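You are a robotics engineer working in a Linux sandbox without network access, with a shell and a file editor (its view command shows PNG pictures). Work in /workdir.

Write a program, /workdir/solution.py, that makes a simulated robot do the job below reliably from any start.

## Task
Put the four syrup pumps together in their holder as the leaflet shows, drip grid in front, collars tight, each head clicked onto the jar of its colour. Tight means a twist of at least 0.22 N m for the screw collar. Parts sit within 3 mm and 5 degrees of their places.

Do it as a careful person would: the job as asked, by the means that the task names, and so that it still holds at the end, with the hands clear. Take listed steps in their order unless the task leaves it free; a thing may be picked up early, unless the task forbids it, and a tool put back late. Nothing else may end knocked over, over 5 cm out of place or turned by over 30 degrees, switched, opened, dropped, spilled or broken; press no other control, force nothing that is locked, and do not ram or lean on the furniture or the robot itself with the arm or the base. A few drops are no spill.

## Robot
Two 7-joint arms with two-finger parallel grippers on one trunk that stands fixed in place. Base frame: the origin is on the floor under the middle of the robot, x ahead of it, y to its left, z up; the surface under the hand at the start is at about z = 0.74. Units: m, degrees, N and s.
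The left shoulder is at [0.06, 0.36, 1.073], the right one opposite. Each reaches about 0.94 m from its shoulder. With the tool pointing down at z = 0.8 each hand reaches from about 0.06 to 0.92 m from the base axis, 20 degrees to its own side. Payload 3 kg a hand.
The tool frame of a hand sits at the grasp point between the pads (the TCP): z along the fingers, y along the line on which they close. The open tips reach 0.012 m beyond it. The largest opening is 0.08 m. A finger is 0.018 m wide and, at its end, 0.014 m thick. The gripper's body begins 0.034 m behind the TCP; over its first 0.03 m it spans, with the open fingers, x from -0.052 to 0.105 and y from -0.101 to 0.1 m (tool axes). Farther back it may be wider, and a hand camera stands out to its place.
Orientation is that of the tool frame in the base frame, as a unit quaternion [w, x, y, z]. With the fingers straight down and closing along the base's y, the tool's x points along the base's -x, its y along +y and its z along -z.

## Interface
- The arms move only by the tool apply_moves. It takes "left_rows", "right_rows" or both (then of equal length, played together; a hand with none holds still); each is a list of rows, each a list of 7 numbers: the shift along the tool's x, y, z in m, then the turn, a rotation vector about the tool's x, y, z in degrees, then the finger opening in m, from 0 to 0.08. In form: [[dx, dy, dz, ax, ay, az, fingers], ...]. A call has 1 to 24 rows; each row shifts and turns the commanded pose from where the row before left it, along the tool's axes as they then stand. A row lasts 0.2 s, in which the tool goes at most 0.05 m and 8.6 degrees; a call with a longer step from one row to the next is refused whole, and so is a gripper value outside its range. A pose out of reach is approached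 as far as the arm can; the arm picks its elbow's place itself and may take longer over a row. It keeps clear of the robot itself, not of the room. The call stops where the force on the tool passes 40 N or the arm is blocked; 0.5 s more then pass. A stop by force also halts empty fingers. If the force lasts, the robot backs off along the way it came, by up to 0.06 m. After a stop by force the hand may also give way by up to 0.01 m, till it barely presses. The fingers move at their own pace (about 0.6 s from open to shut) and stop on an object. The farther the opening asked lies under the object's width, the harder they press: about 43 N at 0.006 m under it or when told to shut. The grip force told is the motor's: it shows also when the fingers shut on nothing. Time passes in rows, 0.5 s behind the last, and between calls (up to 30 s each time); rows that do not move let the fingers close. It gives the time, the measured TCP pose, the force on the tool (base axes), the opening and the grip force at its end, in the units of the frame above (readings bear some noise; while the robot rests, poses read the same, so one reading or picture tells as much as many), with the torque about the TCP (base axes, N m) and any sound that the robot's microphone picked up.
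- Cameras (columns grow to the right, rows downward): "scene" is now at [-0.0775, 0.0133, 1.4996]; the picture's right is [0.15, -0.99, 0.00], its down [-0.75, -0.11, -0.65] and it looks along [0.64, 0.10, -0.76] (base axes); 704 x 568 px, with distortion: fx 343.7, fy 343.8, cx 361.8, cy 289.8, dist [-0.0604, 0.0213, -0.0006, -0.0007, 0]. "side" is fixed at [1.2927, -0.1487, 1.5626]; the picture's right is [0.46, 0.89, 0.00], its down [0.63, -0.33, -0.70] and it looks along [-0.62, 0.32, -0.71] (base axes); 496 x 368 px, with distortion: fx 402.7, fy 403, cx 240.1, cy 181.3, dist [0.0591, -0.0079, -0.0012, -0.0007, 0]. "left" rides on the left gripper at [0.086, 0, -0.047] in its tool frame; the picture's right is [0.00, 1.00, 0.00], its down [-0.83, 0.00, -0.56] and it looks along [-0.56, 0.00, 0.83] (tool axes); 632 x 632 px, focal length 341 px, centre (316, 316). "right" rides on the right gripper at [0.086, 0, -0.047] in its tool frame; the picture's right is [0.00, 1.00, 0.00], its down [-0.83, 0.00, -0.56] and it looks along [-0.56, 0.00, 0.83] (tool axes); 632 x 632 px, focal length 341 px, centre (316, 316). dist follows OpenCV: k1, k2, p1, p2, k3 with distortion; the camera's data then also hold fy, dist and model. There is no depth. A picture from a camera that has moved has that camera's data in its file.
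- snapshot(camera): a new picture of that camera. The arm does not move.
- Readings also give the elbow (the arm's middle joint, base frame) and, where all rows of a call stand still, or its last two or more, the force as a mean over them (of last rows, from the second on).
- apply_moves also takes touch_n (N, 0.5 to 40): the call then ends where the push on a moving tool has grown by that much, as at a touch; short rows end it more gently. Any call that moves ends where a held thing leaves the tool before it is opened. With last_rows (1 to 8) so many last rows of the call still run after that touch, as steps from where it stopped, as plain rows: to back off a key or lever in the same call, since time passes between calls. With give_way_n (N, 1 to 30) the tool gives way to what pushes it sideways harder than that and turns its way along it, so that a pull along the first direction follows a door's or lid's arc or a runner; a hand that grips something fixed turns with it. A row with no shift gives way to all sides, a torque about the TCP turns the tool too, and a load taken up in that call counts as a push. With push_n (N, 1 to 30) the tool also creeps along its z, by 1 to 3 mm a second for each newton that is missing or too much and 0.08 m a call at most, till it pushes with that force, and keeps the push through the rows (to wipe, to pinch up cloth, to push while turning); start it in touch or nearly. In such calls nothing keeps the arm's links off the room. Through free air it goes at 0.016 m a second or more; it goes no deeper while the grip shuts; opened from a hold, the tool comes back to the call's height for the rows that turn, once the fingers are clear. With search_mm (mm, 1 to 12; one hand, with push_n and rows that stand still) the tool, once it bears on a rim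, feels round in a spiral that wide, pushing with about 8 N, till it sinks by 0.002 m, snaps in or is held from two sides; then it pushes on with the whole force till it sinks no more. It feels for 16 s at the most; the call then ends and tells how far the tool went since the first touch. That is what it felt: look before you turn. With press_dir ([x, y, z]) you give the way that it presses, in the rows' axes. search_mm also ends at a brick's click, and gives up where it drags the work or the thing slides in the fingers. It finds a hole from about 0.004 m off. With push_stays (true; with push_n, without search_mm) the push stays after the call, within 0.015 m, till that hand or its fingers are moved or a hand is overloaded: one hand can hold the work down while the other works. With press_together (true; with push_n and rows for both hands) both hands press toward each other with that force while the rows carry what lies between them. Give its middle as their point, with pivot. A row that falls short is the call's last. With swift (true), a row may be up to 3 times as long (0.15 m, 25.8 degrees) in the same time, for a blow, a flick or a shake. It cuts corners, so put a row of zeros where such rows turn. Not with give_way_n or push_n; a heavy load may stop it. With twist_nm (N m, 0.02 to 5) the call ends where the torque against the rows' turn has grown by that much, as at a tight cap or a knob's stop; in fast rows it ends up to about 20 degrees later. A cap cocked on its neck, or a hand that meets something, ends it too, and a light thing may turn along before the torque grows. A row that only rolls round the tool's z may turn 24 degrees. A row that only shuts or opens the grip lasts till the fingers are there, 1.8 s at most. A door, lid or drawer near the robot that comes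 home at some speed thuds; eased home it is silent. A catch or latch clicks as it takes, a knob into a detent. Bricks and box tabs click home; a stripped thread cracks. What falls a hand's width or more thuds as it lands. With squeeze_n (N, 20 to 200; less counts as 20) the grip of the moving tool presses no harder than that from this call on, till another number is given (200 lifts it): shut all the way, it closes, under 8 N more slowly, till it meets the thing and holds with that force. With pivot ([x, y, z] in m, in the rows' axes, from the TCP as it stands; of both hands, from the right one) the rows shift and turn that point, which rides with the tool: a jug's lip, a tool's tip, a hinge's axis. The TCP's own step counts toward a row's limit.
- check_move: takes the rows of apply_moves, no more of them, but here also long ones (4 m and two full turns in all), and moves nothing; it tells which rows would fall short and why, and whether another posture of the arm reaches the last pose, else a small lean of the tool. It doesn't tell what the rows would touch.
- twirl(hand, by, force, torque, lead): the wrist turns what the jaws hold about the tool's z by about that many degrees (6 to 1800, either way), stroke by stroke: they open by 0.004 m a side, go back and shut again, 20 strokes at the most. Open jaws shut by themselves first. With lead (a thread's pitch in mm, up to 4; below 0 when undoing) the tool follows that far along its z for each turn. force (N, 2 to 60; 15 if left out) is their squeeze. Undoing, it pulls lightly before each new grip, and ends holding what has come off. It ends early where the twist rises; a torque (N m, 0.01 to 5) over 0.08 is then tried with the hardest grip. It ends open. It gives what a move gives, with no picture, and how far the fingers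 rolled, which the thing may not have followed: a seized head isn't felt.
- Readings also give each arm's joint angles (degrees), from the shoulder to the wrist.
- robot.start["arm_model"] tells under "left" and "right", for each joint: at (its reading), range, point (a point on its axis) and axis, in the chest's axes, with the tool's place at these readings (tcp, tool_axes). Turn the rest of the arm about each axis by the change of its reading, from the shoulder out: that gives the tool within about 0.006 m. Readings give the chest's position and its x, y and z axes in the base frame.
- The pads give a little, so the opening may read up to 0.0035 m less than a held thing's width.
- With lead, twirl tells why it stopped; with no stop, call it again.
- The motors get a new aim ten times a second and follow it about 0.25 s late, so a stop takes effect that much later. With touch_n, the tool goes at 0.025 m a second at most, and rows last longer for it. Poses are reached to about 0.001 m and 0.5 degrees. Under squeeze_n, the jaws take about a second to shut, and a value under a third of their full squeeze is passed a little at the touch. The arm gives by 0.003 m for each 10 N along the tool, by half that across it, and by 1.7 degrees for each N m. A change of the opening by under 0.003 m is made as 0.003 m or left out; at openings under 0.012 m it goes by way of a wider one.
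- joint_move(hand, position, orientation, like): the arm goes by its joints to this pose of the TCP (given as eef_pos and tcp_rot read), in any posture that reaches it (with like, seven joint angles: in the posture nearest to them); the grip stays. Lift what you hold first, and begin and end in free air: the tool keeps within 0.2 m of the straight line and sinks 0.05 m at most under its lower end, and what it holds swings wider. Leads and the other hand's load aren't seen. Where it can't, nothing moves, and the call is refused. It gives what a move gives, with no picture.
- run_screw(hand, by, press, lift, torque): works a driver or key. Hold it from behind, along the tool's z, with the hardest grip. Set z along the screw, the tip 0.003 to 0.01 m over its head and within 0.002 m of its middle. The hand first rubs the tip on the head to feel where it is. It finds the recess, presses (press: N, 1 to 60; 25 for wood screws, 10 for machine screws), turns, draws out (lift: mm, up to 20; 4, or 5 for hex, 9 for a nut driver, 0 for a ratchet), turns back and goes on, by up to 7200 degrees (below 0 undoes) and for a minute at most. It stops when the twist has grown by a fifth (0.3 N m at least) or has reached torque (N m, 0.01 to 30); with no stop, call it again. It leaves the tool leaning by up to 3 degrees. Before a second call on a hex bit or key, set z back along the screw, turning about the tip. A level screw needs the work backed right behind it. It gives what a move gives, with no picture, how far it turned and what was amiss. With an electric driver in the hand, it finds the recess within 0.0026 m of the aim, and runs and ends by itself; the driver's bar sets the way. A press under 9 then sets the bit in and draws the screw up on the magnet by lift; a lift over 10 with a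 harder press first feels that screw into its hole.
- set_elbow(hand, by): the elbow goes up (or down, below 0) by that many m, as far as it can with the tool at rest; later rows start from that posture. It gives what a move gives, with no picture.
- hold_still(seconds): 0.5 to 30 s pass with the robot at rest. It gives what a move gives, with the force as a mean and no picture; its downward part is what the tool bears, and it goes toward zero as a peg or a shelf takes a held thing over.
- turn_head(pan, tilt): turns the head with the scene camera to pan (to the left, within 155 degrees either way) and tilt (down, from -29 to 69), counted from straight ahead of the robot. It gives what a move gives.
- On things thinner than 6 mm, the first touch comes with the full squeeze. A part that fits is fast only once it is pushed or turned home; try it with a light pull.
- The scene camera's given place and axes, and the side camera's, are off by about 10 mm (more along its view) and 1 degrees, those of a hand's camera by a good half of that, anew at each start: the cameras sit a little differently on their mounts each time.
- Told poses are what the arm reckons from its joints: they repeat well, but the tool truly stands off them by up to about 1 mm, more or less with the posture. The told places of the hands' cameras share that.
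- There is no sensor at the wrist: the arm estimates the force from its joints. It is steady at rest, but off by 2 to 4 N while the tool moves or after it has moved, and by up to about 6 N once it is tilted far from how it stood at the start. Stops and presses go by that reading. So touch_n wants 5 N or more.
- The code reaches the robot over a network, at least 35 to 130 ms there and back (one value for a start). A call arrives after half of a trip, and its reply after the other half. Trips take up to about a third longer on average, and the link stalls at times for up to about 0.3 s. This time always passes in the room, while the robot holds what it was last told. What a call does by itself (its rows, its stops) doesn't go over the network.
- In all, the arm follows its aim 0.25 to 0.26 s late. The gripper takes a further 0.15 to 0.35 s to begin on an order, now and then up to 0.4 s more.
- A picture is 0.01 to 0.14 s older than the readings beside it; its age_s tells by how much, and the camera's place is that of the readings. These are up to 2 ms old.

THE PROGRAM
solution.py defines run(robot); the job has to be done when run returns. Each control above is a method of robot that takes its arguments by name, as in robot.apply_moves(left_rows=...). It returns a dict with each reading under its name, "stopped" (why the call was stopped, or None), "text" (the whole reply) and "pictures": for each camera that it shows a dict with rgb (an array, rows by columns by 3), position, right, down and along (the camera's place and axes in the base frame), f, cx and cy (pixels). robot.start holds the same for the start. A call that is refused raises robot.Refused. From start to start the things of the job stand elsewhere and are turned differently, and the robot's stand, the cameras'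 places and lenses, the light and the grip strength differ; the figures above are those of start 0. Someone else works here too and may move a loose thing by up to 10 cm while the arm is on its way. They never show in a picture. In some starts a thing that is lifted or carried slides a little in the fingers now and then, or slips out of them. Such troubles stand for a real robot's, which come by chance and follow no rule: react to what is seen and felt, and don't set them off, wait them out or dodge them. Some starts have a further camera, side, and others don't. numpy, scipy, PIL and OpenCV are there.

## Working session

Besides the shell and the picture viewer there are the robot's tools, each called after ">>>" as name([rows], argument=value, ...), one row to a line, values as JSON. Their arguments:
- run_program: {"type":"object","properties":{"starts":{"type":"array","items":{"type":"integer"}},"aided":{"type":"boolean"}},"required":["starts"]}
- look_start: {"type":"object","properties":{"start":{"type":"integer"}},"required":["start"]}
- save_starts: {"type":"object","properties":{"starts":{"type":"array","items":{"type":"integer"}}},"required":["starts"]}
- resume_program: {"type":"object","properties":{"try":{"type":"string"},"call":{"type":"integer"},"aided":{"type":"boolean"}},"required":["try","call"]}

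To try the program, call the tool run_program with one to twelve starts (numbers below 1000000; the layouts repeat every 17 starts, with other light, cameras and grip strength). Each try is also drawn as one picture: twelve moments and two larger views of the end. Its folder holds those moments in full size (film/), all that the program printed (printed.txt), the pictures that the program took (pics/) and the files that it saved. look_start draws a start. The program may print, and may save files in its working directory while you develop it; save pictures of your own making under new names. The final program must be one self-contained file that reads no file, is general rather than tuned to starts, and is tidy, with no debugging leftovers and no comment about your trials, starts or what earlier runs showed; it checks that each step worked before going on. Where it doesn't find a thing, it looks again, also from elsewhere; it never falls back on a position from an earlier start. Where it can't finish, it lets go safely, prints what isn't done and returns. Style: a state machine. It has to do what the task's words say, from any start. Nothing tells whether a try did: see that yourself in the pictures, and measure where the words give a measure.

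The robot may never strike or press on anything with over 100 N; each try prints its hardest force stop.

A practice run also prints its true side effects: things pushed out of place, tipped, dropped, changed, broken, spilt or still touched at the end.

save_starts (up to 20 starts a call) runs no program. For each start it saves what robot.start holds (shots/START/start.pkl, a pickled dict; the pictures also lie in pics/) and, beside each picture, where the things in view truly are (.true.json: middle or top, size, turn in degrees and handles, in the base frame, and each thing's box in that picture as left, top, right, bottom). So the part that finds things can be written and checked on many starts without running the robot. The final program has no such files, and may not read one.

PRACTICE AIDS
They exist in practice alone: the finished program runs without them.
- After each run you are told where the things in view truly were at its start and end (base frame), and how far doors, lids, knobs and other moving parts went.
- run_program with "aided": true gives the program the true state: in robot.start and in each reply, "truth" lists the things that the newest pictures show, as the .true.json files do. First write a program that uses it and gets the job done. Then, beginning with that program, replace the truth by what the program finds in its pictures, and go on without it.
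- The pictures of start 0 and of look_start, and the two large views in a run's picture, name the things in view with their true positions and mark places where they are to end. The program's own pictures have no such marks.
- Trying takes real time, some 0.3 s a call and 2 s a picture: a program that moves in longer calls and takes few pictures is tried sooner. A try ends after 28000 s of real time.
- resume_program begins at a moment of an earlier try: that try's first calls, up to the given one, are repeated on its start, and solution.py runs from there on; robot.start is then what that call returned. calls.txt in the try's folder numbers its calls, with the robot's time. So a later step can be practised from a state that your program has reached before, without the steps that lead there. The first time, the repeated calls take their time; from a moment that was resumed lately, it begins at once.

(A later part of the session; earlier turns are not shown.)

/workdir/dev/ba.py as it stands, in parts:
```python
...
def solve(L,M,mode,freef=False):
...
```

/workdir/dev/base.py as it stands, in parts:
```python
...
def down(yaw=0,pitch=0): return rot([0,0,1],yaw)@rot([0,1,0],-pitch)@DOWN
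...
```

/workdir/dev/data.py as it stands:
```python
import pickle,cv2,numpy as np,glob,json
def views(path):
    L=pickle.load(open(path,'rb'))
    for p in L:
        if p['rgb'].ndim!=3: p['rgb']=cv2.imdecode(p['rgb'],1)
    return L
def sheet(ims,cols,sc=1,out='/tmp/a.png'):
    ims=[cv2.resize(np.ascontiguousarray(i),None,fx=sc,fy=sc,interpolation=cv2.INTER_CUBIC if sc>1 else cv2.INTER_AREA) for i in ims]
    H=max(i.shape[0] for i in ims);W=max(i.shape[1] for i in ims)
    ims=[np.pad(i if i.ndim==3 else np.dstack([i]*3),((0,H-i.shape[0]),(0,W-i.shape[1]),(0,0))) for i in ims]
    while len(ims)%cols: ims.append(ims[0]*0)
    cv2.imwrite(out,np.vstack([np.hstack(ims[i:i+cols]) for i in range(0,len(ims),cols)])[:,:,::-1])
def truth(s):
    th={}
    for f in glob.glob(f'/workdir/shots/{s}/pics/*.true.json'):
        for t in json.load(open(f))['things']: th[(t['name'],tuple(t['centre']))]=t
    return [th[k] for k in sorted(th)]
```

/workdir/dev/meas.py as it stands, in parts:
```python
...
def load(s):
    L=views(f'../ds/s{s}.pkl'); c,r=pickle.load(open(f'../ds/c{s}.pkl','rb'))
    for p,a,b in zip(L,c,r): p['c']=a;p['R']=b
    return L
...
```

```bash
mkdir -p /workdir/src; cd /workdir/src; cat > a_geometry.py <<'EOF'
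"""Assembles four syrup pumps in their holder, in the order of the leaflet.

The hand cameras are calibrated on a survey of the table.  Every thing is found by fitting its
outline to the pictures.  A planner chooses hand, grasp and way from these poses, and a state
machine (class Job) fits one part after the other and checks each before it goes on.
Units are m, N and degrees.  A pose is a 4 x 4 matrix, in the base frame unless said otherwise.
"""
import itertools
import math
from dataclasses import dataclass, field

import cv2
import numpy as np
from scipy import ndimage
from scipy.optimize import least_squares
from scipy.spatial import ConvexHull
from scipy.spatial.transform import Rotation

HANDS = ("left", "right")
FLAVOURS = ("red", "yellow", "green", "purple")  # the pockets from left to right, seen from the front
TABLE_Z = 0.74
X, Y, Z = np.eye(3)


# ---------------------------------------------------------------- poses

def make_pose(position=(0, 0, 0), rotation=np.eye(3)):
    pose = np.eye(4)
    pose[:3, :3], pose[:3, 3] = rotation, position
    return pose


def shift(x=0.0, y=0.0, z=0.0):
    return make_pose((x, y, z))


def turn(axis, degrees):
    return make_pose(rotation=Rotation.from_rotvec(unit(axis) * math.radians(degrees)).as_matrix())


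def twist(values):
    """The pose for a shift and a rotation vector in radians."""
    return make_pose(values[:3], Rotation.from_rotvec(values[3:]).as_matrix())


def inverse(pose):
    return make_pose(-pose[:3, 3] @ pose[:3, :3], pose[:3, :3].T)


def apply(pose, points):
    return np.asarray(points) @ pose[:3, :3].T + pose[:3, 3]


def unit(vectors):
    vectors = np.asarray(vectors, float)
    return vectors / np.maximum(np.linalg.norm(vectors, axis=-1, keepdims=True), 1e-12)


def distance(a, b):
    return float(np.linalg.norm(a[:3, 3] - b[:3, 3]))


def angle(a, b):
    cosine = (np.trace(a[:3, :3].T @ b[:3, :3]) - 1) / 2
    return math.degrees(math.acos(np.clip(cosine, -1, 1)))


def lean(pose):
    """How far the pose's z axis leans from straight up."""
    return math.degrees(math.acos(np.clip(pose[2, 2], -1, 1)))


def heading(vector):
    return math.degrees(math.atan2(vector[1], vector[0]))


def blend(a, b, shares):
    """Poses on the straight way from a to b."""
    shares = np.asarray(shares, float)[:, None]
    rotation = Rotation.from_matrix(a[:3, :3].T @ b[:3, :3]).as_rotvec()
    poses = np.tile(np.eye(4), (len(shares), 1, 1))
    poses[:, :3, :3] = a[:3, :3] @ Rotation.from_rotvec(shares * rotation).as_matrix()
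    poses[:, :3, 3] = a[:3, 3] + shares * (b[:3, 3] - a[:3, 3])
    return poses


def downward(position, yaw=0.0, pitch=0.0):
    """A tool pose with the fingers down.  At yaw 0 the camera is on the robot's side and a
    positive pitch points the fingers ahead."""
    return make_pose(position) @ turn(Z, yaw) @ turn(Y, 180 - pitch)


# ---------------------------------------------------------------- shapes

class Solid:
    """A convex piece.  Only pieces with a colour are looked for in pictures."""

    def __init__(self, corners, colour=None):
        self.corners, self.colour = np.array(corners, float), colour
        self.low, self.high = self.corners.min(0), self.corners.max(0)
        size = np.linalg.norm(self.high - self.low)
        hull = ConvexHull(self.corners)
        self.planes = np.unique(hull.equations.round(6), axis=0)
        self.edges = self._sample_edges(hull, np.clip(size / 50, 0.002, 0.008))
        self.cloud = self._sample_faces(hull, np.clip(size / 50, 0.004, 0.010))

    @staticmethod
    def _sample_edges(hull, spacing):
        """Rows of point, direction and the normals of the two faces that meet there."""
        rows, normals = [], hull.equations[:, :3]
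        for face, neighbours in enumerate(hull.neighbors):
            for corner, other in enumerate(neighbours):
                if other > face and normals[face] @ normals[other] < 0.9999:
                    a, b = hull.points[np.delete(hull.simplices[face], corner)]
                    count = max(1, round(np.linalg.norm(b - a) / spacing))
                    rows += [(a + (b - a) * (k + 0.5) / count, unit(b - a), normals[face], normals[other])
                             for k in range(count)]
        return np.array(rows)

    @staticmethod
    def _sample_faces(hull, spacing):
        points = [hull.points]
        for triangle in hull.points[hull.simplices]:
            count = math.ceil(np.linalg.norm(triangle - np.roll(triangle, 1, 0), axis=1).max() / spacing * 1.5)
            i, j = np.triu_indices(count + 1)
            points.append(np.c_[i, j - i, count - j] / count @ triangle)
        points = np.vstack(points)
        first = np.unique(np.round(points / spacing), axis=0, return_index=True)[1]
        return points[np.union1d(first, np.arange(len(hull.points)))]

    def depth(self, points):
        """About how far the points lie inside; below 0 outside."""
        return -(points @ self.planes[:, :3].T + self.planes[:, 3]).max(1)

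    def entry(self, eye, points):
        """Where the rays from the eye (0) through the points (1) enter; infinite if they miss."""
        rate = (points - eye) @ self.planes[:, :3].T
        cross = -(self.planes[:, :3] @ eye + self.planes[:, 3]) / np.where(abs(rate) < 1e-12, 1e-12, rate)
        enter = np.where(rate < 0, cross, 0).max(1)
        return np.where(enter < np.where(rate >= 0, cross, np.inf).min(1), enter, np.inf)


def box(xs, ys, zs, colour=None):
    return Solid(list(itertools.product(xs, ys, zs)), colour)


def lathe(profile, colour=None):
    """A round piece about z, from pairs of height and radius."""
    angles = np.radians(np.arange(0, 360, 15))
    return Solid([(r * 1.004 * math.cos(a), r * 1.004 * math.sin(a), z) for z, r in profile for a in angles], colour)


class Shape:
    """A union of solids, with probe points that tell it from its surroundings."""

    def __init__(self, *solids):
        self.solids = solids
        self.corners = np.vstack([solid.corners for solid in solids])
        self.cloud = np.vstack([solid.cloud for solid in solids])
        self.middle = (self.corners.min(0) + self.corners.max(0)) / 2
        self.radius = np.linalg.norm(self.corners - self.middle, axis=1).max()

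    def depth(self, points):
        return np.max([solid.depth(points) for solid in self.solids], axis=0)


# The holder's origin is on the table under the middle of the pockets; its x points to the front.
POCKETS = dict(zip(FLAVOURS, (-0.135, -0.045, 0.045, 0.135)))
FLOOR, BLOCK_TOP, TRAY_MIDDLE = 0.004, 0.032, 0.071
JAR_HALF, JAR_TOP = 0.028, 0.104
GRID_TOP, COLLAR_TOP, HEAD_TOP, STEM_TOP = 0.020, 0.019, 0.028, 0.061


def holder_shape():
    half = 0.029
    ribs = [-0.18, *(y + side * half for y in POCKETS.values() for side in (-1, 1)), 0.18]
    return Shape(
        box((-0.037, 0.101), (-0.18, 0.18), (0, FLOOR)),
        box((-0.037, -half), (-0.18, 0.18), (0, BLOCK_TOP)), box((half, 0.043), (-0.18, 0.18), (0, BLOCK_TOP)),
        *(box((-half, half), ribs[k:k + 2], (0, BLOCK_TOP)) for k in range(0, len(ribs), 2)),
        box((0.097, 0.101), (-0.18, 0.18), (0, 0.012)),
        *(box((0.043, 0.097), (side * 0.166, side * 0.18), (0, 0.012)) for side in (-1, 1)),
        *(box((-0.01, 0.01), (side * 0.18, side * 0.2), (0, 0.007)) for side in (-1, 1)),
        *(box((0.0295, 0.042), (y - half, y + half), (BLOCK_TOP, BLOCK_TOP + 0.0003), colour)
          for colour, y in POCKETS.items()))


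def jar_shape(colour):
    a, b = JAR_HALF, JAR_HALF - 0.0018
    rings = [(b, b, 0), (a, b, 0.0018), (b, a, 0.0018), (a, b, 0.0882), (b, a, 0.0882), (b, b, 0.09)]
    corners = [(i * x, j * y, z) for x, y, z in rings for i in (-1, 1) for j in (-1, 1)]
    return Shape(Solid(corners, colour), lathe([(0.09, 0.016), (JAR_TOP, 0.016)], colour))


def head_shape(colour):
    return Shape(lathe([(0, 0.016), (0.025, 0.016), (HEAD_TOP, 0.013)], colour),
                 box((0.014, 0.06), (-0.0045, 0.0045), (0.015, 0.024), colour),
                 box((0.052, 0.06), (-0.004, 0.004), (0.010, 0.016), colour))


# Origins: a pump body's in the middle of its chamber, with z toward the stem; the leaflet's in
# the middle of its lower edge; all others' in the middle of their foot.
SHAPES = {
    "holder": holder_shape(),
    "stand": Shape(box((-0.065, 0.065), (-0.065, 0.065), (0, 0.098), "blue")),
    "leaflet": Shape(Solid([(x, y, z) for y in (-0.21, 0.21) for x, z in ((0, 0.003), (-0.15, 0.263), (-0.153, 0.26))],
                           "white"),
                     Solid([(x, y, z) for y in (-0.205, 0.205) for x, z in ((-0.004, 0), (-0.15, 0.25), (-0.16, 0))])),
    "grid": Shape(box((-0.025, 0.025), (-0.165, 0.165), (0, GRID_TOP), "black")),
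    "collar": Shape(lathe([(0, 0.022), (0.0175, 0.022), (COLLAR_TOP, 0.0205)], "black")),
    "body": Shape(lathe([(-0.027, 0.004), (-0.015, 0.011), (0.015, 0.011)], "white"),
                  lathe([(-0.077, 0.003), (-0.074, 0.004), (-0.027, 0.004)], "white"),
                  lathe([(0.015, 0.016), (0.018, 0.016)], "white"), lathe([(0.018, 0.009), (0.034, 0.009)], "white"),
                  lathe([(0.034, 0.0057), (STEM_TOP, 0.0057)], "metal")),
    **{f"{colour} jar": jar_shape(colour) for colour in FLAVOURS},
    **{f"{colour} head": head_shape(colour) for colour in FLAVOURS},
}


@dataclass(eq=False)
class Thing:
    name: str
    pose: np.ndarray = None  # None while its place is not known

    @property
    def shape(self):
        return SHAPES[self.name]

    @property
    def kind(self):
        return self.name.split()[-1]

    @property
    def middle(self):
        return apply(self.pose, self.shape.middle)


# Boxes in the tool frame, as their lowest and highest corners.
HAND_BOXES = [((-0.023, -0.102, -0.100), (0.023, 0.102, -0.034)),  # palm
              ((-0.027, -0.102, -0.100), (0.027, 0.102, -0.060)),
              ((-0.053, -0.019, -0.100), (-0.023, 0.019, -0.045)),  # plug
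              ((0.070, -0.017, -0.095), (0.109, 0.017, -0.044)),  # camera
              ((0.023, -0.017, -0.104), (0.080, 0.017, -0.070))]  # camera bracket


def finger_boxes(opening):
    boxes = []
    for half, inner, outer, top, bottom in ((0.009, 0.0, 0.014, -0.008, 0.012), (0.0105, 0.004, 0.022, -0.02, -0.006),
                                            (0.0105, 0.006, 0.027, -0.036, -0.018)):
        near, far = opening / 2 + inner, opening / 2 + outer
        boxes += [((-half, near, top), (half, far, bottom)), ((-half, -far, top), (half, -near, bottom))]
    return boxes
EOF
cat > b_vision.py <<'EOF'


# ---------------------------------------------------------------- pictures

HUES = {"red": (358, 14, 0.42), "yellow": (46, 13, 0.68), "green": (132, 28, 0.33), "purple": (268, 26, 0.33),
        "blue": (219, 17, 0.5)}  # middle and half width of the hue, least saturation
LABELS = ("unseen", "other", "wood", "black", "white", *HUES)


def ramp(values, middle, width):
    return np.clip((values - middle) / width + 0.5, 0, 1)


def likeness(hsv, colour):
    """How well pixels agree with a colour, from 0 to 1."""
    hue, saturation, value = np.moveaxis(hsv, -1, 0)
    if colour in HUES:
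        middle, width, least = HUES[colour]
        return (ramp(-abs((hue - middle + 180) % 360 - 180), -width, 8) * ramp(saturation, least, 0.14)
                * ramp(value, 0.1, 0.06))
    if colour == "wood":
        return ramp(-abs(hue - 30), -14, 6) * ramp(-abs(saturation - 0.47), -0.22, 0.08) * ramp(value, 0.13, 0.06)
    neutral = ramp(-saturation * value / (value + 0.08), -0.24, 0.12)
    return neutral * {"black": ramp(-value, -0.27, 0.14), "white": ramp(value, 0.33, 0.16), "metal": 1.0}[colour]


class View:
    """One picture of a hand camera."""

    def __init__(self, picture, hand, tool, opening, mounts):
        self.rgb = cv2.GaussianBlur(picture["rgb"], (0, 0), 0.6)
        self.hand, self.tool, self.opening, self.mounts = hand, tool, opening, mounts
        axes = np.array([picture["right"], picture["down"], picture["along"]]).T
        self.told = make_pose(picture["position"], Rotation.from_matrix(axes).as_matrix())
        self.focal, self.centre = picture["f"], np.array([picture["cx"], picture["cy"]]) - 0.5
        self.update()

    def update(self, border=7):
        """Takes up the calibration and masks out the hand itself."""
        self.pose = self.told @ self.mounts[self.hand]
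        self.free = np.ones(self.rgb.shape[:2], np.uint8)
        for low, high in finger_boxes(self.opening) + HAND_BOXES[:1]:
            self.paint(self.free, apply(self.tool, list(itertools.product(*zip(low, high)))), 0)
        self.free = cv2.erode(self.free, np.ones((2 * border + 1, 2 * border + 1), np.uint8))

    def project(self, points):
        local = (points - self.pose[:3, 3]) @ self.pose[:3, :3]
        depth = np.maximum(local[..., 2], 1e-3)
        return local[..., :2] / depth[..., None] * self.focal + self.centre, depth

    def paint(self, image, points, value):
        pixels, depth = self.project(points)
        if (depth > 0.01).sum() > 2:
            cv2.fillConvexPoly(image, cv2.convexHull(pixels[depth > 0.01].round().astype(np.int32)), value)

    def read(self, image, points):
        """The image's values where the points appear; 0 outside the picture."""
        pixels, depth = self.project(points)
        column, row = np.moveaxis(np.rint(pixels).astype(np.int32), -1, 0)
        inside = (depth > 0.02) & (column >= 0) & (column < image.shape[1]) & (row >= 0) & (row < image.shape[0])
        return image[row * inside, column * inside] * inside

    def labels(self):
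        hsv = cv2.cvtColor(self.rgb.astype(np.float32) / 255, cv2.COLOR_RGB2HSV)
        scores = [np.full(hsv.shape[:2], 0.45, np.float32)] + [likeness(hsv, colour) for colour in LABELS[2:]]
        return (np.argmax(scores, axis=0) + 1).astype(np.uint8) * self.free


# ---------------------------------------------------------------- outlines

def outline(view, thing, pose, others):
    """The points of a thing's outline that the view should show: place, direction and colour."""
    eye = apply(inverse(pose), view.pose[:3, 3])
    edges, colours = [np.zeros((0, 4, 3))], []
    for solid in thing.shape.solids:
        if solid.colour:
            facing = np.einsum("nkj,nj->nk", solid.edges[:, 2:], eye - solid.edges[:, 0]) > 0
            edge = solid.edges[facing[:, 0] != facing[:, 1]]
            edge = edge[view.read(view.free, apply(pose, edge[:, 0])) > 0]
            beside = edge[:, 0] + 0.001 * unit(edge[:, 2] + edge[:, 3])
            for other in thing.shape.solids:
                if other is not solid and other.colour and len(edge):
                    clear = np.isinf(other.entry(eye, beside))
                    edge, beside = edge[clear], beside[clear]
            edges.append(edge)
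            colours += [solid.colour] * len(edge)
    edge, colours = np.vstack(edges), np.array(colours)
    points = apply(pose, edge[:, 0])
    outward = unit(np.cross(edge[:, 1], edge[:, 0] - eye))
    outward *= np.sign(np.sum(outward * (edge[:, 2] + edge[:, 3]), axis=1))[:, None]
    shown = ~hidden(view, points, others)
    return points[shown], outward[shown] @ pose[:3, :3].T, colours[shown]


def hidden(view, points, things):
    """Which points lie behind one of the things."""
    behind, eye = np.zeros(len(points), bool), view.pose[:3, 3]
    rays = unit(points - eye)
    for thing in things:
        near = np.linalg.norm(np.cross(rays, thing.middle - eye), axis=1) < thing.shape.radius
        if near.any():
            local = inverse(thing.pose)
            start, ends = apply(local, eye), apply(local, points[near])
            reach = 1 - 0.004 / np.linalg.norm(ends - start, axis=1)
            behind[near] |= np.any([solid.entry(start, ends) < reach for solid in thing.shape.solids], axis=0)
    return behind


def find_edges(view, points, outward, colours, span):
    """Looks across the outline for the edge of its colour, up to span away.  Gives how far out it
    lies, in m, how clear it is, from 0 to 1, and the size of a pixel there."""
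    pixels, depth = view.project(points)
    across = unit((outward @ view.pose[:3, :3])[:, :2])
    pixel = 0.001 / np.maximum(np.sum((view.project(points + 0.001 * outward)[0] - pixels) * across, axis=1), 0.05)
    reach = np.clip(span / pixel, 2.5, 45)
    steps = np.arange(-math.ceil(reach.max()) - 3, math.ceil(reach.max()) + 4)
    where = (pixels[:, None] + steps[:, None] * across[:, None]).astype(np.float32)
    rgb = cv2.remap(view.rgb, where, None, cv2.INTER_LINEAR, borderMode=cv2.BORDER_REPLICATE).astype(np.float32) / 255
    free = cv2.remap(view.free, where, None, cv2.INTER_NEAREST)
    hsv = cv2.cvtColor(rgb, cv2.COLOR_RGB2HSV)
    like = np.zeros(free.shape)
    for colour in set(colours):
        like[colours == colour] = likeness(hsv[colours == colour], colour)
    slope = np.linalg.norm(rgb[:, 2:] - rgb[:, :-2], axis=2)
    before, here, after = slope[:, 1:-3], slope[:, 2:-2], slope[:, 3:-1]
    inside = np.maximum(like[:, :-6], like[:, 1:-5])
    outside = np.minimum(like[:, 5:-1], like[:, 6:])
    clarity = here / (here + 0.04) * inside * (1 - 0.5 * outside) * free[:, 3:-3] * (here >= np.maximum(before, after))
    far = abs(steps[3:-3]) / reach[:, None]
    best = np.arange(len(points)), (clarity * (1 - 0.3 * far ** 2) * (far <= 1)).argmax(1)
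    between = 0.5 * (after - before)[best] / np.maximum((2 * here - before - after)[best], 1e-4)
    return (steps[3:-3][best[1]] + between.clip(-0.5, 0.5)) * pixel, (clarity * (far <= 1))[best], pixel


@dataclass
class Fit:
    pose: np.ndarray
    quality: float  # the share of the outline in view that is really there
    count: int  # the points of the outline in view


def fit_outline(thing, pose, views, others, freedom, spans=(0.008, 0.005, 0.003, 0.002), frame=None):
    """Moves a pose till the thing's outline lies on the edges in the views.  freedom says how
    far it may go along and about the axes of frame (the base's, at the thing), in m and degrees."""
    frame = make_pose(apply(pose, thing.shape.middle)) if frame is None else frame
    scale = np.r_[freedom[:3], np.radians(freedom[3:])]
    start, change = inverse(frame) @ pose, np.zeros(6)
    for span in spans:
        pose = frame @ twist(change * scale) @ start
        rows = []
        for view in views:
            points, outward, colours = outline(view, thing, pose, others)
            if len(points):
                lever = np.cross(points - apply(frame, change[:3] * scale[:3]), outward)
                rates = np.c_[outward @ frame[:3, :3], lever @ frame[:3, :3]] * scale
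                rows.append(np.c_[rates, np.transpose(find_edges(view, points, outward, colours, span))])
        if not rows:
            return Fit(pose, 0.0, 0)
        rates, (offset, clarity, pixel) = np.vstack(rows)[:, :6], np.vstack(rows)[:, 6:].T
        noise, step = np.hypot(0.0004, 0.7 * pixel), np.zeros(6)
        for width in (span / 2, span / 4, span / 8, 0, 0):
            miss = offset - rates @ step
            weight = 0.1 * clarity / noise ** 2 / (1 + (miss / np.maximum(noise, width)) ** 2)
            step = np.linalg.solve((rates.T * weight) @ rates + np.eye(6), (rates.T * weight) @ offset - change)
        change += step
    found = (abs(offset - rates @ step) < 1.8 * noise) * ramp(clarity, 0.25, 0.3)
    return Fit(frame @ twist(change * scale) @ start, float(found.mean()), len(found))
EOF
cat > /workdir/dev/off.py <<'EOF'
import sys,glob,pickle,time,json,importlib,os
sys.path.insert(0,'/workdir/dev')
import numpy as np, cv2
from data import views as rawviews, sheet, truth
src=''.join(open(f).read() for f in sorted(glob.glob('/workdir/src/?_*.py')))
open('/workdir/dev/sol.py','w').write(src)
from sol import *
import sol
def qpose(st,h): return make_pose(st[h+'_eef_pos'],Rotation.from_quat(st[h+'_tcp_rot'],scalar_first=True).as_matrix())
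def loadviews(s,cal=True):
    L=rawviews(f'/workdir/ds/s{s}.pkl'); mounts={h:np.eye(4) for h in HANDS}
    V=[View(p,p['hand'],qpose(p['state'],p['hand']),p['state'][p['hand']+'_opening'],mounts) for p in L]
    if cal:
        if os.path.exists(f'/workdir/ds/m{s}.pkl'): mounts.update(pickle.load(open(f'/workdir/ds/m{s}.pkl','rb')))
        else:
            c,r=pickle.load(open(f'/workdir/ds/c{s}.pkl','rb'))
            for i in (0,1): mounts[V[i].hand]=inverse(V[i].told)@make_pose(c[i],r[i])
        for v in V: v.update()
    return V,mounts
COL={'straw':'red','pinea':'yellow','mint ':'green','grape':'purple'}
def truthings(T):
    out=[]
    for t in T:
        n=t['name']; c=np.array(t['centre']); yaw=t['yaw']
        if 'jar' in n: out.append(Thing(COL[n[:5]]+' jar',make_pose(c-[0,0,.052])@turn(Z,yaw)))
        elif 'head' in n: out.append(Thing(n.split()[0]+' head',make_pose(c-[0,0,.014])@turn(Z,yaw-90)@shift(-.022)))
        elif 'collar' in n: out.append(Thing('collar',make_pose(c-[0,0,.009])))
        elif 'grid' in n: out.append(Thing('grid',make_pose(c-[0,0,.01])@turn(Z,yaw-90)))
        elif 'body' in n: out.append(Thing('body',make_pose(c)@turn(Z,yaw-90)@turn(Y,t['tilt'])@shift(z=.008)))
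    return out
def overlay(v,things,sc=1,crop=None,others=None):
    im=cv2.resize(v.rgb,None,fx=sc,fy=sc,interpolation=cv2.INTER_CUBIC); 
    m=cv2.resize(v.free,None,fx=sc,fy=sc,interpolation=cv2.INTER_NEAREST); im[m==0]=im[m==0]*0.6+40
    for t in things:
        if t.pose is None: continue
        p,o,c=outline(v,t,t.pose,[u for u in (others or things) if u is not t and u.pose is not None])
        for uv in (v.project(p)[0]+0.5)*sc-0.5: im[int(np.clip(round(uv[1]),0,im.shape[0]-1)),int(np.clip(round(uv[0]),0,im.shape[1]-1))]=(0,255,255)
    if crop is not None:
        c=np.clip((v.project(np.array(crop[0]))[0]*sc).astype(int),crop[1],632*sc-crop[1]); im=im[c[1]-crop[1]:c[1]+crop[1],c[0]-crop[1]:c[0]+crop[1]]
    return im
EOF
cd /workdir/dev; cat > /tmp/t1.py <<'EOF'
from off import *
E={}
for s in (0,3,7,8):
    V,m=loadviews(s); T=truthings(truth(s)); t0=time.time(); rng=np.random.default_rng(0)
    for t in T:
        fr=(.01,.01,.01,10,10,10) if t.kind=='body' else (.01,.01,.01,0,0,0 if t.kind=='collar' else 10)
        p0=t.pose@twist(np.r_[rng.normal(0,.002,2),0,0,0,0.05 if t.kind!='grid' else .01])
        f=fit_outline(t,p0,V,[u for u in T if u is not t],fr)
        d=(apply(f.pose,t.shape.middle)-t.middle)*1e3
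        a=np.degrees(np.arccos(np.clip(f.pose[:3,2]@t.pose[:3,2],-1,1))) if t.kind in('body','collar') else angle(f.pose,t.pose)
        E.setdefault(t.kind,[]).append([*d,a,f.quality,f.count])
    print(s,time.time()-t0)
np.set_printoptions(precision=2,suppress=True,linewidth=150)
for k,e in E.items(): e=np.array(e); print(k,'mean',e.mean(0),'std',e.std(0),'minq',e[:,4].min())
sheet([overlay(V[i],T) for i in (2,4,5,10)],2,1.2)
EOF
PYTHONPATH=/workdir/dev python3 /tmp/t1.py
```

```text
Traceback (most recent call last):
  File "/tmp/t1.py", line 1, in <module>
    from off import *
  File "/workdir/dev/off.py", line 3, in <module>
    import numpy as np, cv2
ModuleNotFoundError: No module named 'cv2'
```

View /tmp/a.png

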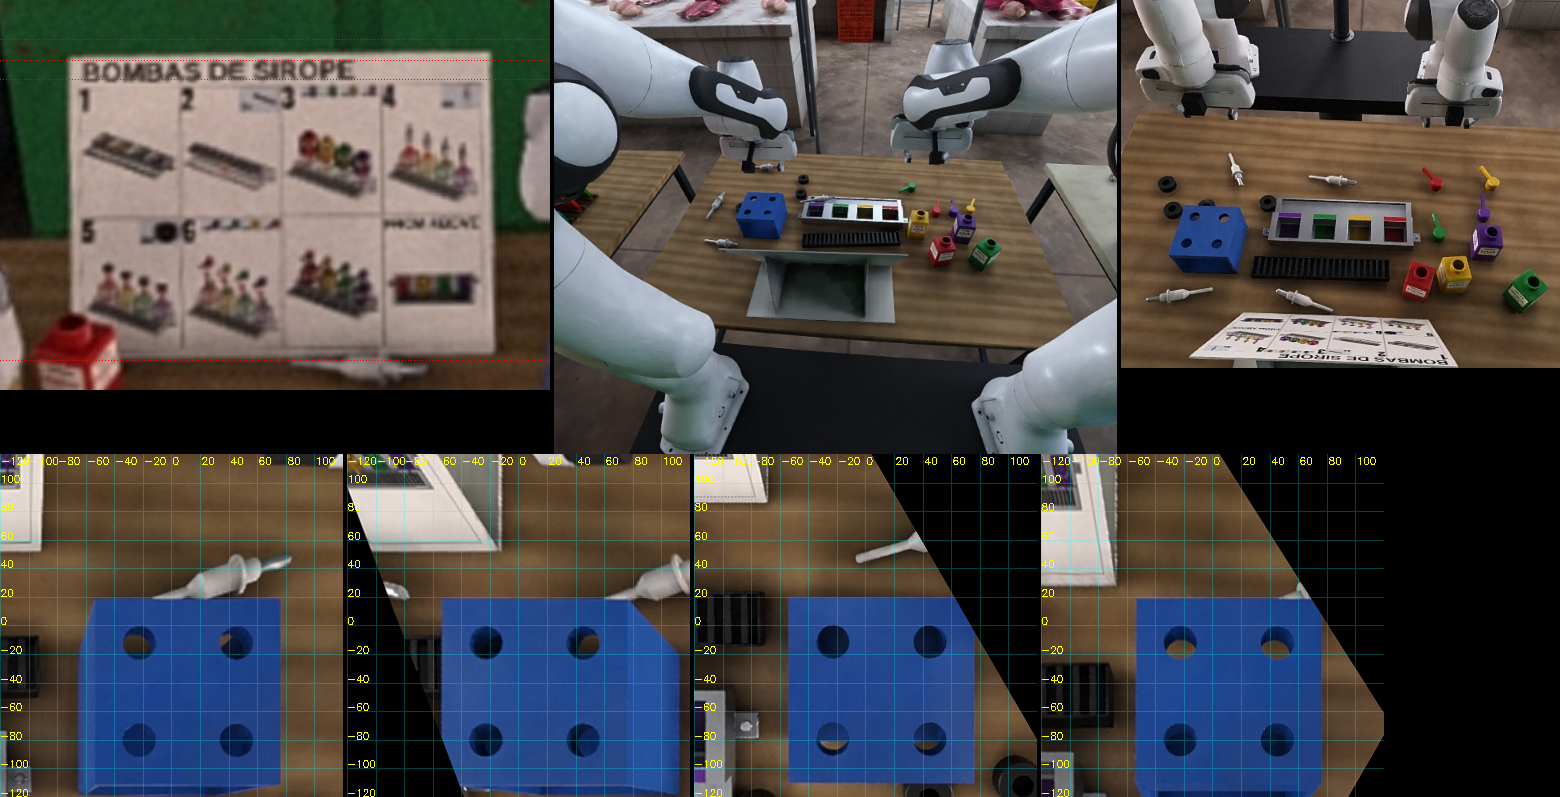

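```bash
cd /workdir/dev; cp /tmp/t1.py t1.py; python3 t1.py
```

```text
0 1.0518062114715576
3 1.032263994216919
7 1.0279386043548584
8 1.039926290512085
grid mean [  -0.14   -0.12   -1.74    0.24    0.78 1412.75] std [ 0.52  0.43  0.23  0.1   0.07 46.79] minq 0.6862291200515758
jar mean [   0.15   -0.33   -2.26    0.4     0.66 1466.25] std [  0.88   0.74   0.96   0.36   0.06 302.93] minq 0.564394349056575
head mean [   0.19   -0.3     0.75    0.45    0.88 1126.33] std [  0.68   0.72   0.86   0.35   0.04 255.  ] minq 0.8003579441837281
body mean [  -0.37    0.05    0.7     2.86    0.71 1939.69] std [  0.79   0.7    1.9    2.55   0.16 375.94] minq 0.39842174437611083
collar mean [  -0.14   -0.16   -0.16    0.      0.83 1011.38] std [  0.88   0.48   0.79   0.     0.11 139.23] minq 0.5681337470942986
```

```bash
cd /workdir/dev; cat > t2.py <<'EOF'
from off import *
V,m=loadviews(7); T=truthings(truth(7))
for t in T:
    fr=(.01,.01,.01,10,10,10) if t.kind=='body' else (.01,.01,0,0,0,0 if t.kind=='collar' else 10)
    t.pose=fit_outline(t,t.pose,V,[u for u in T if u is not t],fr).pose
ims=[]
for t,ids in ((next(t for t in T if t.name=='purple jar'),(0,4,6,8)),(next(t for t in T if t.name=='green head'),(4,6,)),(next(t for t in T if t.name=='body'),(3,5)),(next(t for t in T if t.name=='collar'),(5,7))):
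    ims+=[overlay(V[i],T,3,(t.middle,190)) for i in ids]
ims+=[overlay(V[2],T,2)[640:1264,:624][::,:][122:502,100:480],overlay(V[3],T,2)[640:1264,640:][122:502,140:520]]
sheet(ims,4,1)
EOF
python3 t2.py
```

```text
(no output)
```

View /tmp/a.png

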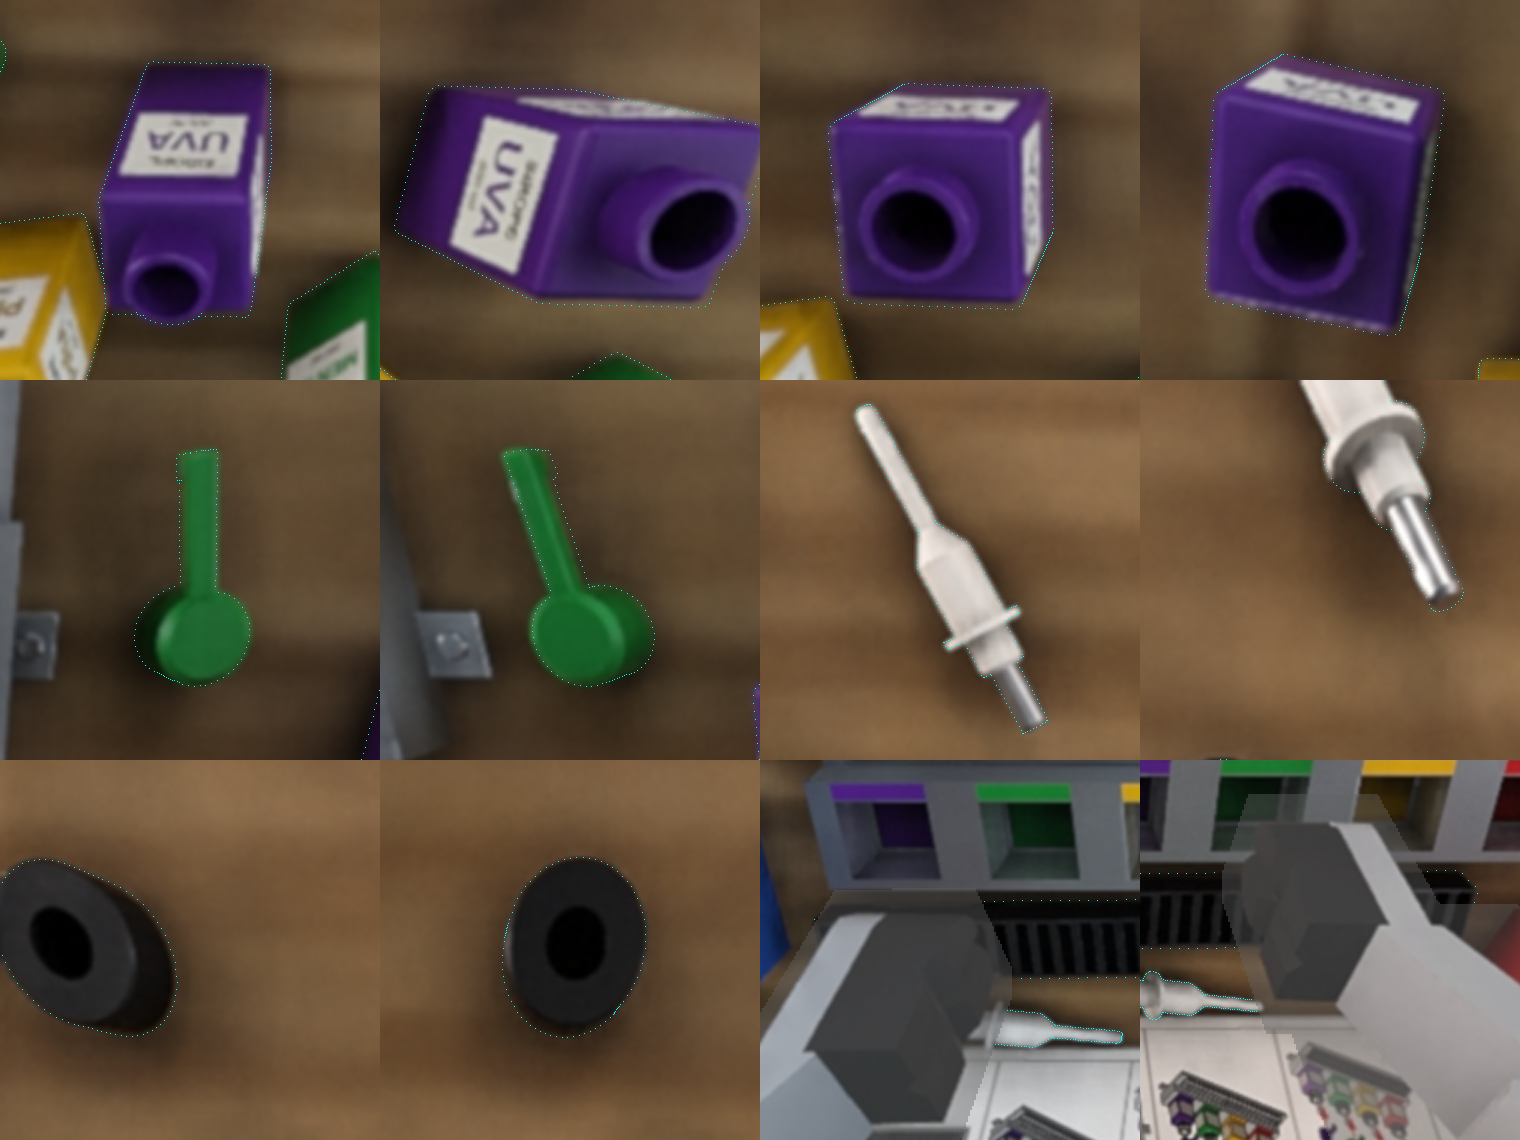

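```bash
cd /workdir/dev; cat > t3.py <<'EOF'
from off import *
SHAPES['tips']=Shape(box((-.009,.009),(.04,.054),(-.008,.012),'metal'),box((-.009,.009),(-.054,-.04),(-.008,.012),'metal'))
R=[];ims=[]
for s in range(17):
    V,m=loadviews(s)
    for h in HANDS:
        W=[v for v in V if v.hand==h]
        for v in W: v.free[:]=1; v.pose=inverse(v.tool)@v.pose
        t=Thing('tips',np.eye(4)); f=fit_outline(t,t.pose,W,[],(.005,.005,.005,0,0,0),spans=(.003,.002,.001,.001)); t.pose=f.pose
        mm=m[h]; R.append([*f.pose[:3,3]*1e3,f.quality,*mm[:3,3]*1e3,*Rotation.from_matrix(mm[:3,:3]).as_rotvec(degrees=True),*np.std([v.pose[:3,3] for v in W],0)*1e3])
        if s in(0,7): ims.append(overlay(W[4],[t],3)[1140:1640,150:700]); ims.append(overlay(W[0],[t],3)[1140:1640,1200:1750])
np.set_printoptions(precision=2,suppress=True,linewidth=150); R=np.array(R); print(R.mean(0),R.std(0),abs(R-R.mean(0)).max(0),sep='\n')
sheet(ims[:6],3,0.95)
EOF
python3 t3.py
```

```text
[ 0.38 -0.31 -0.93  0.55 -0.38  0.73  0.16 -0.   -0.06 -0.01  0.14  0.15  0.14]
[0.34 0.37 0.51 0.03 2.62 3.52 5.77 0.36 0.34 0.42 0.03 0.03 0.04]
[ 0.88  1.13  1.07  0.04  6.83  7.16 14.3   0.83  0.74  1.13  0.09  0.06  0.08]
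```

View /tmp/a.png

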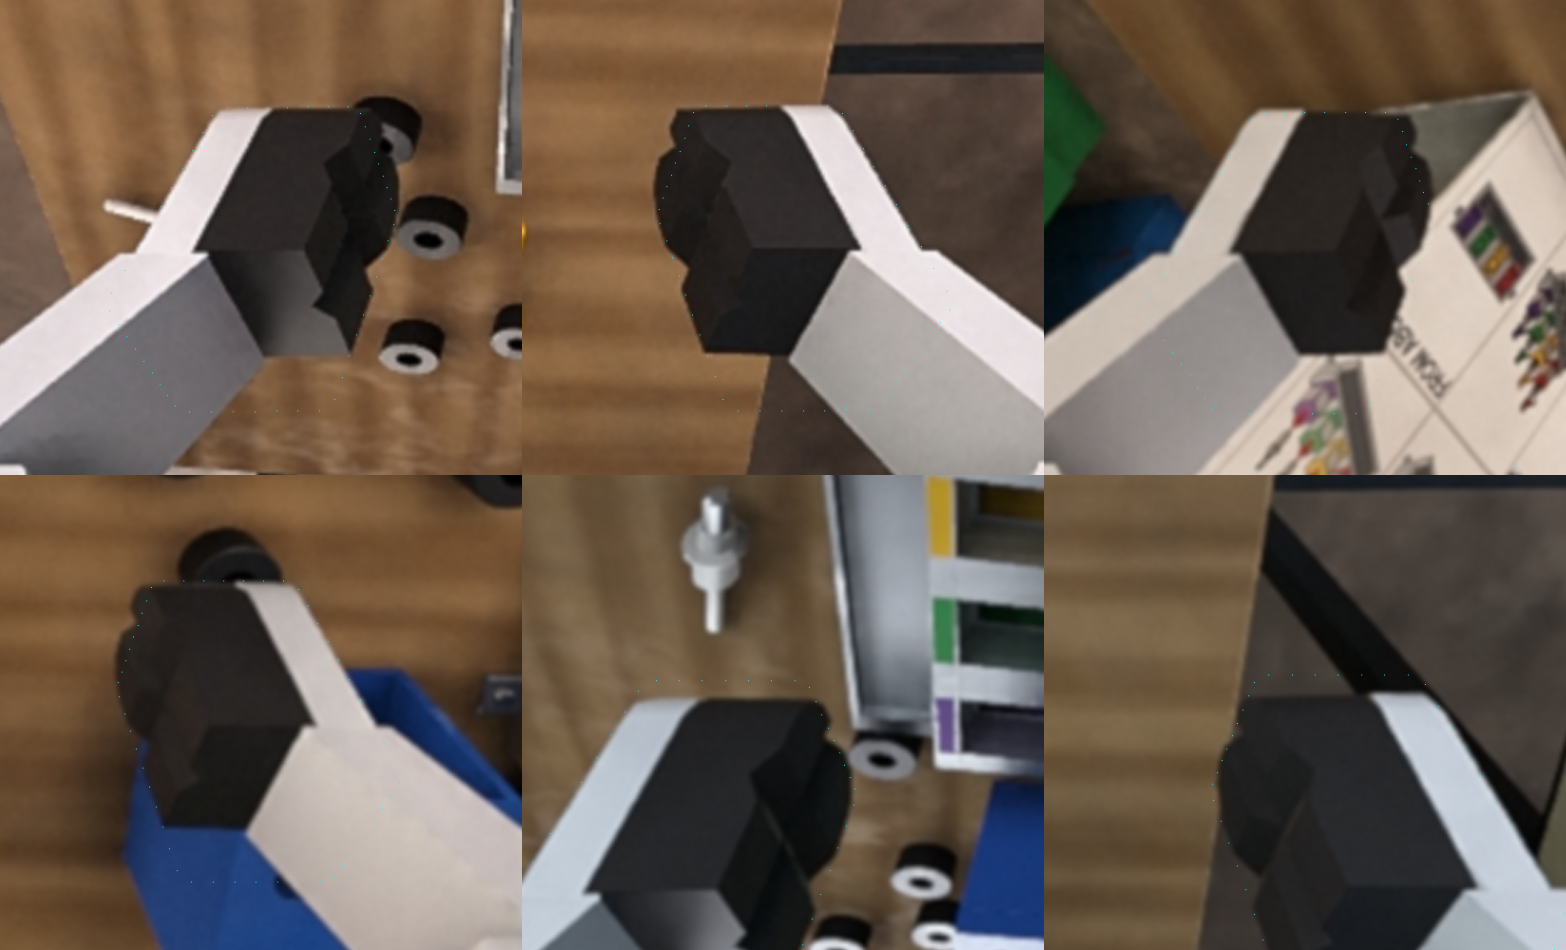

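```bash
cd /workdir/dev; cat > t3.py <<'EOF'
from off import *
import copy
ims=[];A=[]
for s in range(17):
    V,m=loadviews(s)
    for h in HANDS:
        W=[v for v in V if v.hand==h]; v=copy.copy(W[0]); v.pose=inverse(v.tool)@v.pose; v.rgb=np.median([w.rgb for w in W],0).astype(np.uint8); v.free=np.ones_like(v.free); A.append(v)
pickle.dump(A,open('/tmp/fing.pkl','wb'))
def mk(p):
    xa,xb,y0,y1,z0,z1=p
    SHAPES['tips']=Shape(box((xb,xa),(.04+y0,.04+y1),(z0,z1),'black'),box((xb,xa),(-.04-y1,-.04-y0),(z0,z1),'black'))
p=np.array([.009,-.009,.002,.0095,-.005,.012])
for it in range(6):
    mk(p); t=Thing('tips',np.eye(4)); rows=[];D=[]
    for v in A:
        f=fit_outline(t,t.pose,[v],[],(.005,.005,.005,0,0,0),spans=(.004,.002,.001,.001)); D.append([*f.pose[:3,3]*1e3,f.quality])
        P,O,C=outline(v,t,f.pose,[]); off,cl,px=find_edges(v,P,O,C,0.0015); Q=P-f.pose[:3,3]
        Q[:,1]=abs(Q[:,1])-.04; On=O.copy(); On[:,1]*=np.sign(P[:,1])
        J=np.c_[[(abs(Q[:,k//2]-p[k])<1e-5)*On[:,k//2] for k in range(6)]].T
        rows.append(np.c_[J,off,cl])
    R=np.vstack(rows); D=np.array(D); w=R[:,7]/(1+(R[:,6]/0.0005)**2)
    d=np.linalg.solve((R[:,:6].T*w)@R[:,:6]+np.diag([1e4,1e4,1,1,1,1]),(R[:,:6].T*w)@R[:,6])
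    print((p*1e3).round(2),D.mean(0).round(2),D.std(0).round(2),abs(D-D.mean(0)).max(0).round(2)); p+=d
for v in A[:2]+A[14:15]:
    f=fit_outline(t,t.pose,[v],[],(.005,.005,.005,0,0,0),spans=(.004,.002,.001,.001)); u=Thing('tips',f.pose); im=cv2.dilate(overlay(v,[u],3),np.ones((2,2))); ims+=[im[1140:1640,200:700],im[1140:1640,1200:1700]]
sheet(ims,6,0.52)
EOF
python3 t3.py
```

```text
[ 9.  -9.   2.   9.5 -5.  12. ] [-0.76 -0.32  0.5   0.57] [0.68 0.37 0.87 0.02] [2.6  1.26 1.81 0.06]
[ 9.   -9.    1.23  9.54 -5.01 11.8 ] [-0.82 -0.34  0.63  0.79] [0.39 0.37 0.88 0.03] [0.91 1.2  1.71 0.11]
[ 9.   -9.    0.87  9.65 -5.04 11.86] [-0.82 -0.35  0.69  0.85] [0.41 0.37 0.88 0.01] [1.16 1.17 1.73 0.03]
[ 9.   -9.    0.74  9.68 -5.09 11.94] [-0.82 -0.35  0.72  0.84] [0.41 0.37 0.88 0.01] [1.16 1.17 1.72 0.03]
[ 9.01 -9.01  0.69  9.68 -5.12 11.99] [-0.8  -0.35  0.73  0.84] [0.41 0.37 0.87 0.01] [1.16 1.17 1.72 0.03]
[ 9.01 -9.01  0.68  9.67 -5.14 12.01] [-0.77 -0.35  0.74  0.84] [0.41 0.37 0.87 0.01] [1.17 1.17 1.72 0.03]
```

View /tmp/a.png

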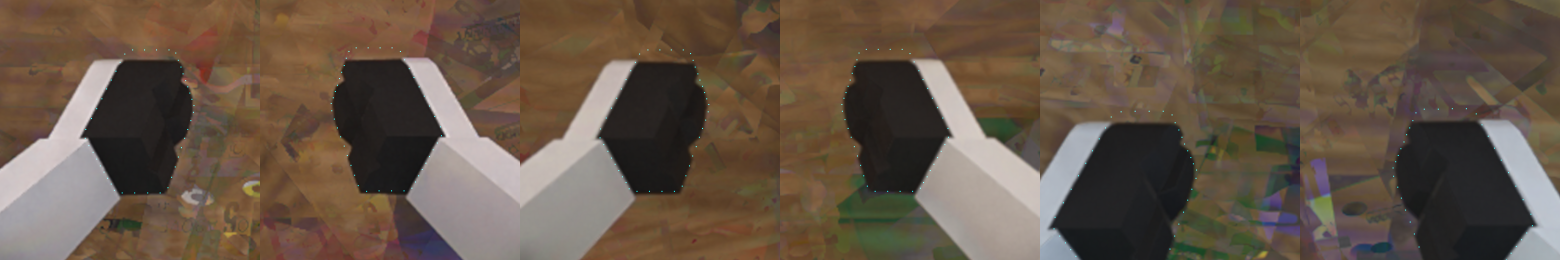

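```bash
cd /workdir/dev; sed -i 's/^p=np.array(\[.009,-.009,.002,.0095,-.005,.012\])/p=np.array([.0083,-.0095,.0007,.0097,-.0045,.0095])/; s/^for s in range(17):/A=pickle.load(open("\/tmp\/fing.pkl","rb"))\nfor s in range(0):/' t3.py; echo 'print(D[0::2].mean(0),D[1::2].mean(0)); print(D[:,:3].round(1).T)' >> t3.py; python3 t3.py
```

```text
[ 8.3 -9.5  0.7  9.7 -4.5  9.5] [ 0.03 -0.35  0.25  0.81] [0.42 0.37 0.89 0.03] [1.17 1.16 1.74 0.12]
[ 8.3  -9.5   0.54  9.64 -4.67 10.  ] [-0.01 -0.35  0.27  0.83] [0.43 0.37 0.86 0.02] [1.24 1.14 1.68 0.04]
[ 8.3  -9.5   0.37  9.6  -4.77 10.23] [-0.05 -0.35  0.28  0.85] [0.43 0.37 0.87 0.02] [1.24 1.16 1.68 0.07]
[ 8.3  -9.5   0.28  9.6  -4.8  10.35] [-0.01 -0.35  0.27  0.87] [0.43 0.37 0.86 0.03] [1.24 1.15 1.64 0.07]
[ 8.3  -9.5   0.26  9.59 -4.8  10.42] [-0.02 -0.35  0.26  0.88] [0.43 0.37 0.87 0.03] [1.24 1.14 1.65 0.07]
[ 8.3  -9.5   0.25  9.59 -4.79 10.47] [-0.02 -0.35  0.25  0.89] [0.42 0.37 0.86 0.03] [1.24 1.16 1.66 0.07]
[-0.14108955 -0.31443438  0.20140462  0.87918071] [ 0.09531483 -0.39553579  0.30678264  0.89729388]
[[-0.5 -0.6 -0.1 -0.6  0.2  0.4  0.3  0.4 -0.3 -0.2 -0.3 -0.1  0.2  1.2
   0.4  0.5  0.   0.4 -0.1 -0.3 -0.9 -0.3 -0.4  0.5 -0.1  0.3  0.   0.2
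  -0.   0.  -0.8 -0.3 -0.   0.1]
 [-0.3 -0.8 -0.3  0.2  0.1 -0.6  0.1 -0.5 -0.5 -0.2  0.2 -0.5 -0.5  0.2
  -0.  -0.4 -0.3 -1.5 -0.3 -0.  -0.5 -0.3 -0.1 -0.3 -0.1 -0.9 -0.7 -0.6
  -0.8 -0.1 -0.4 -0.4 -1.  -0. ]
 [ 1.9  1.6  0.5  0.6 -0.7 -1.2  0.1  0.4 -0.6  1.1  1.   0.7 -0.2  0.7
  -0.2 -0.6  0.9 -0.6  1.   1.1  0.6  0.  -0.9 -1.1 -0.3 -0.1 -0.1  1.1
  -0.9 -0.8 -0.6  0.8  1.8  1.3]]
```

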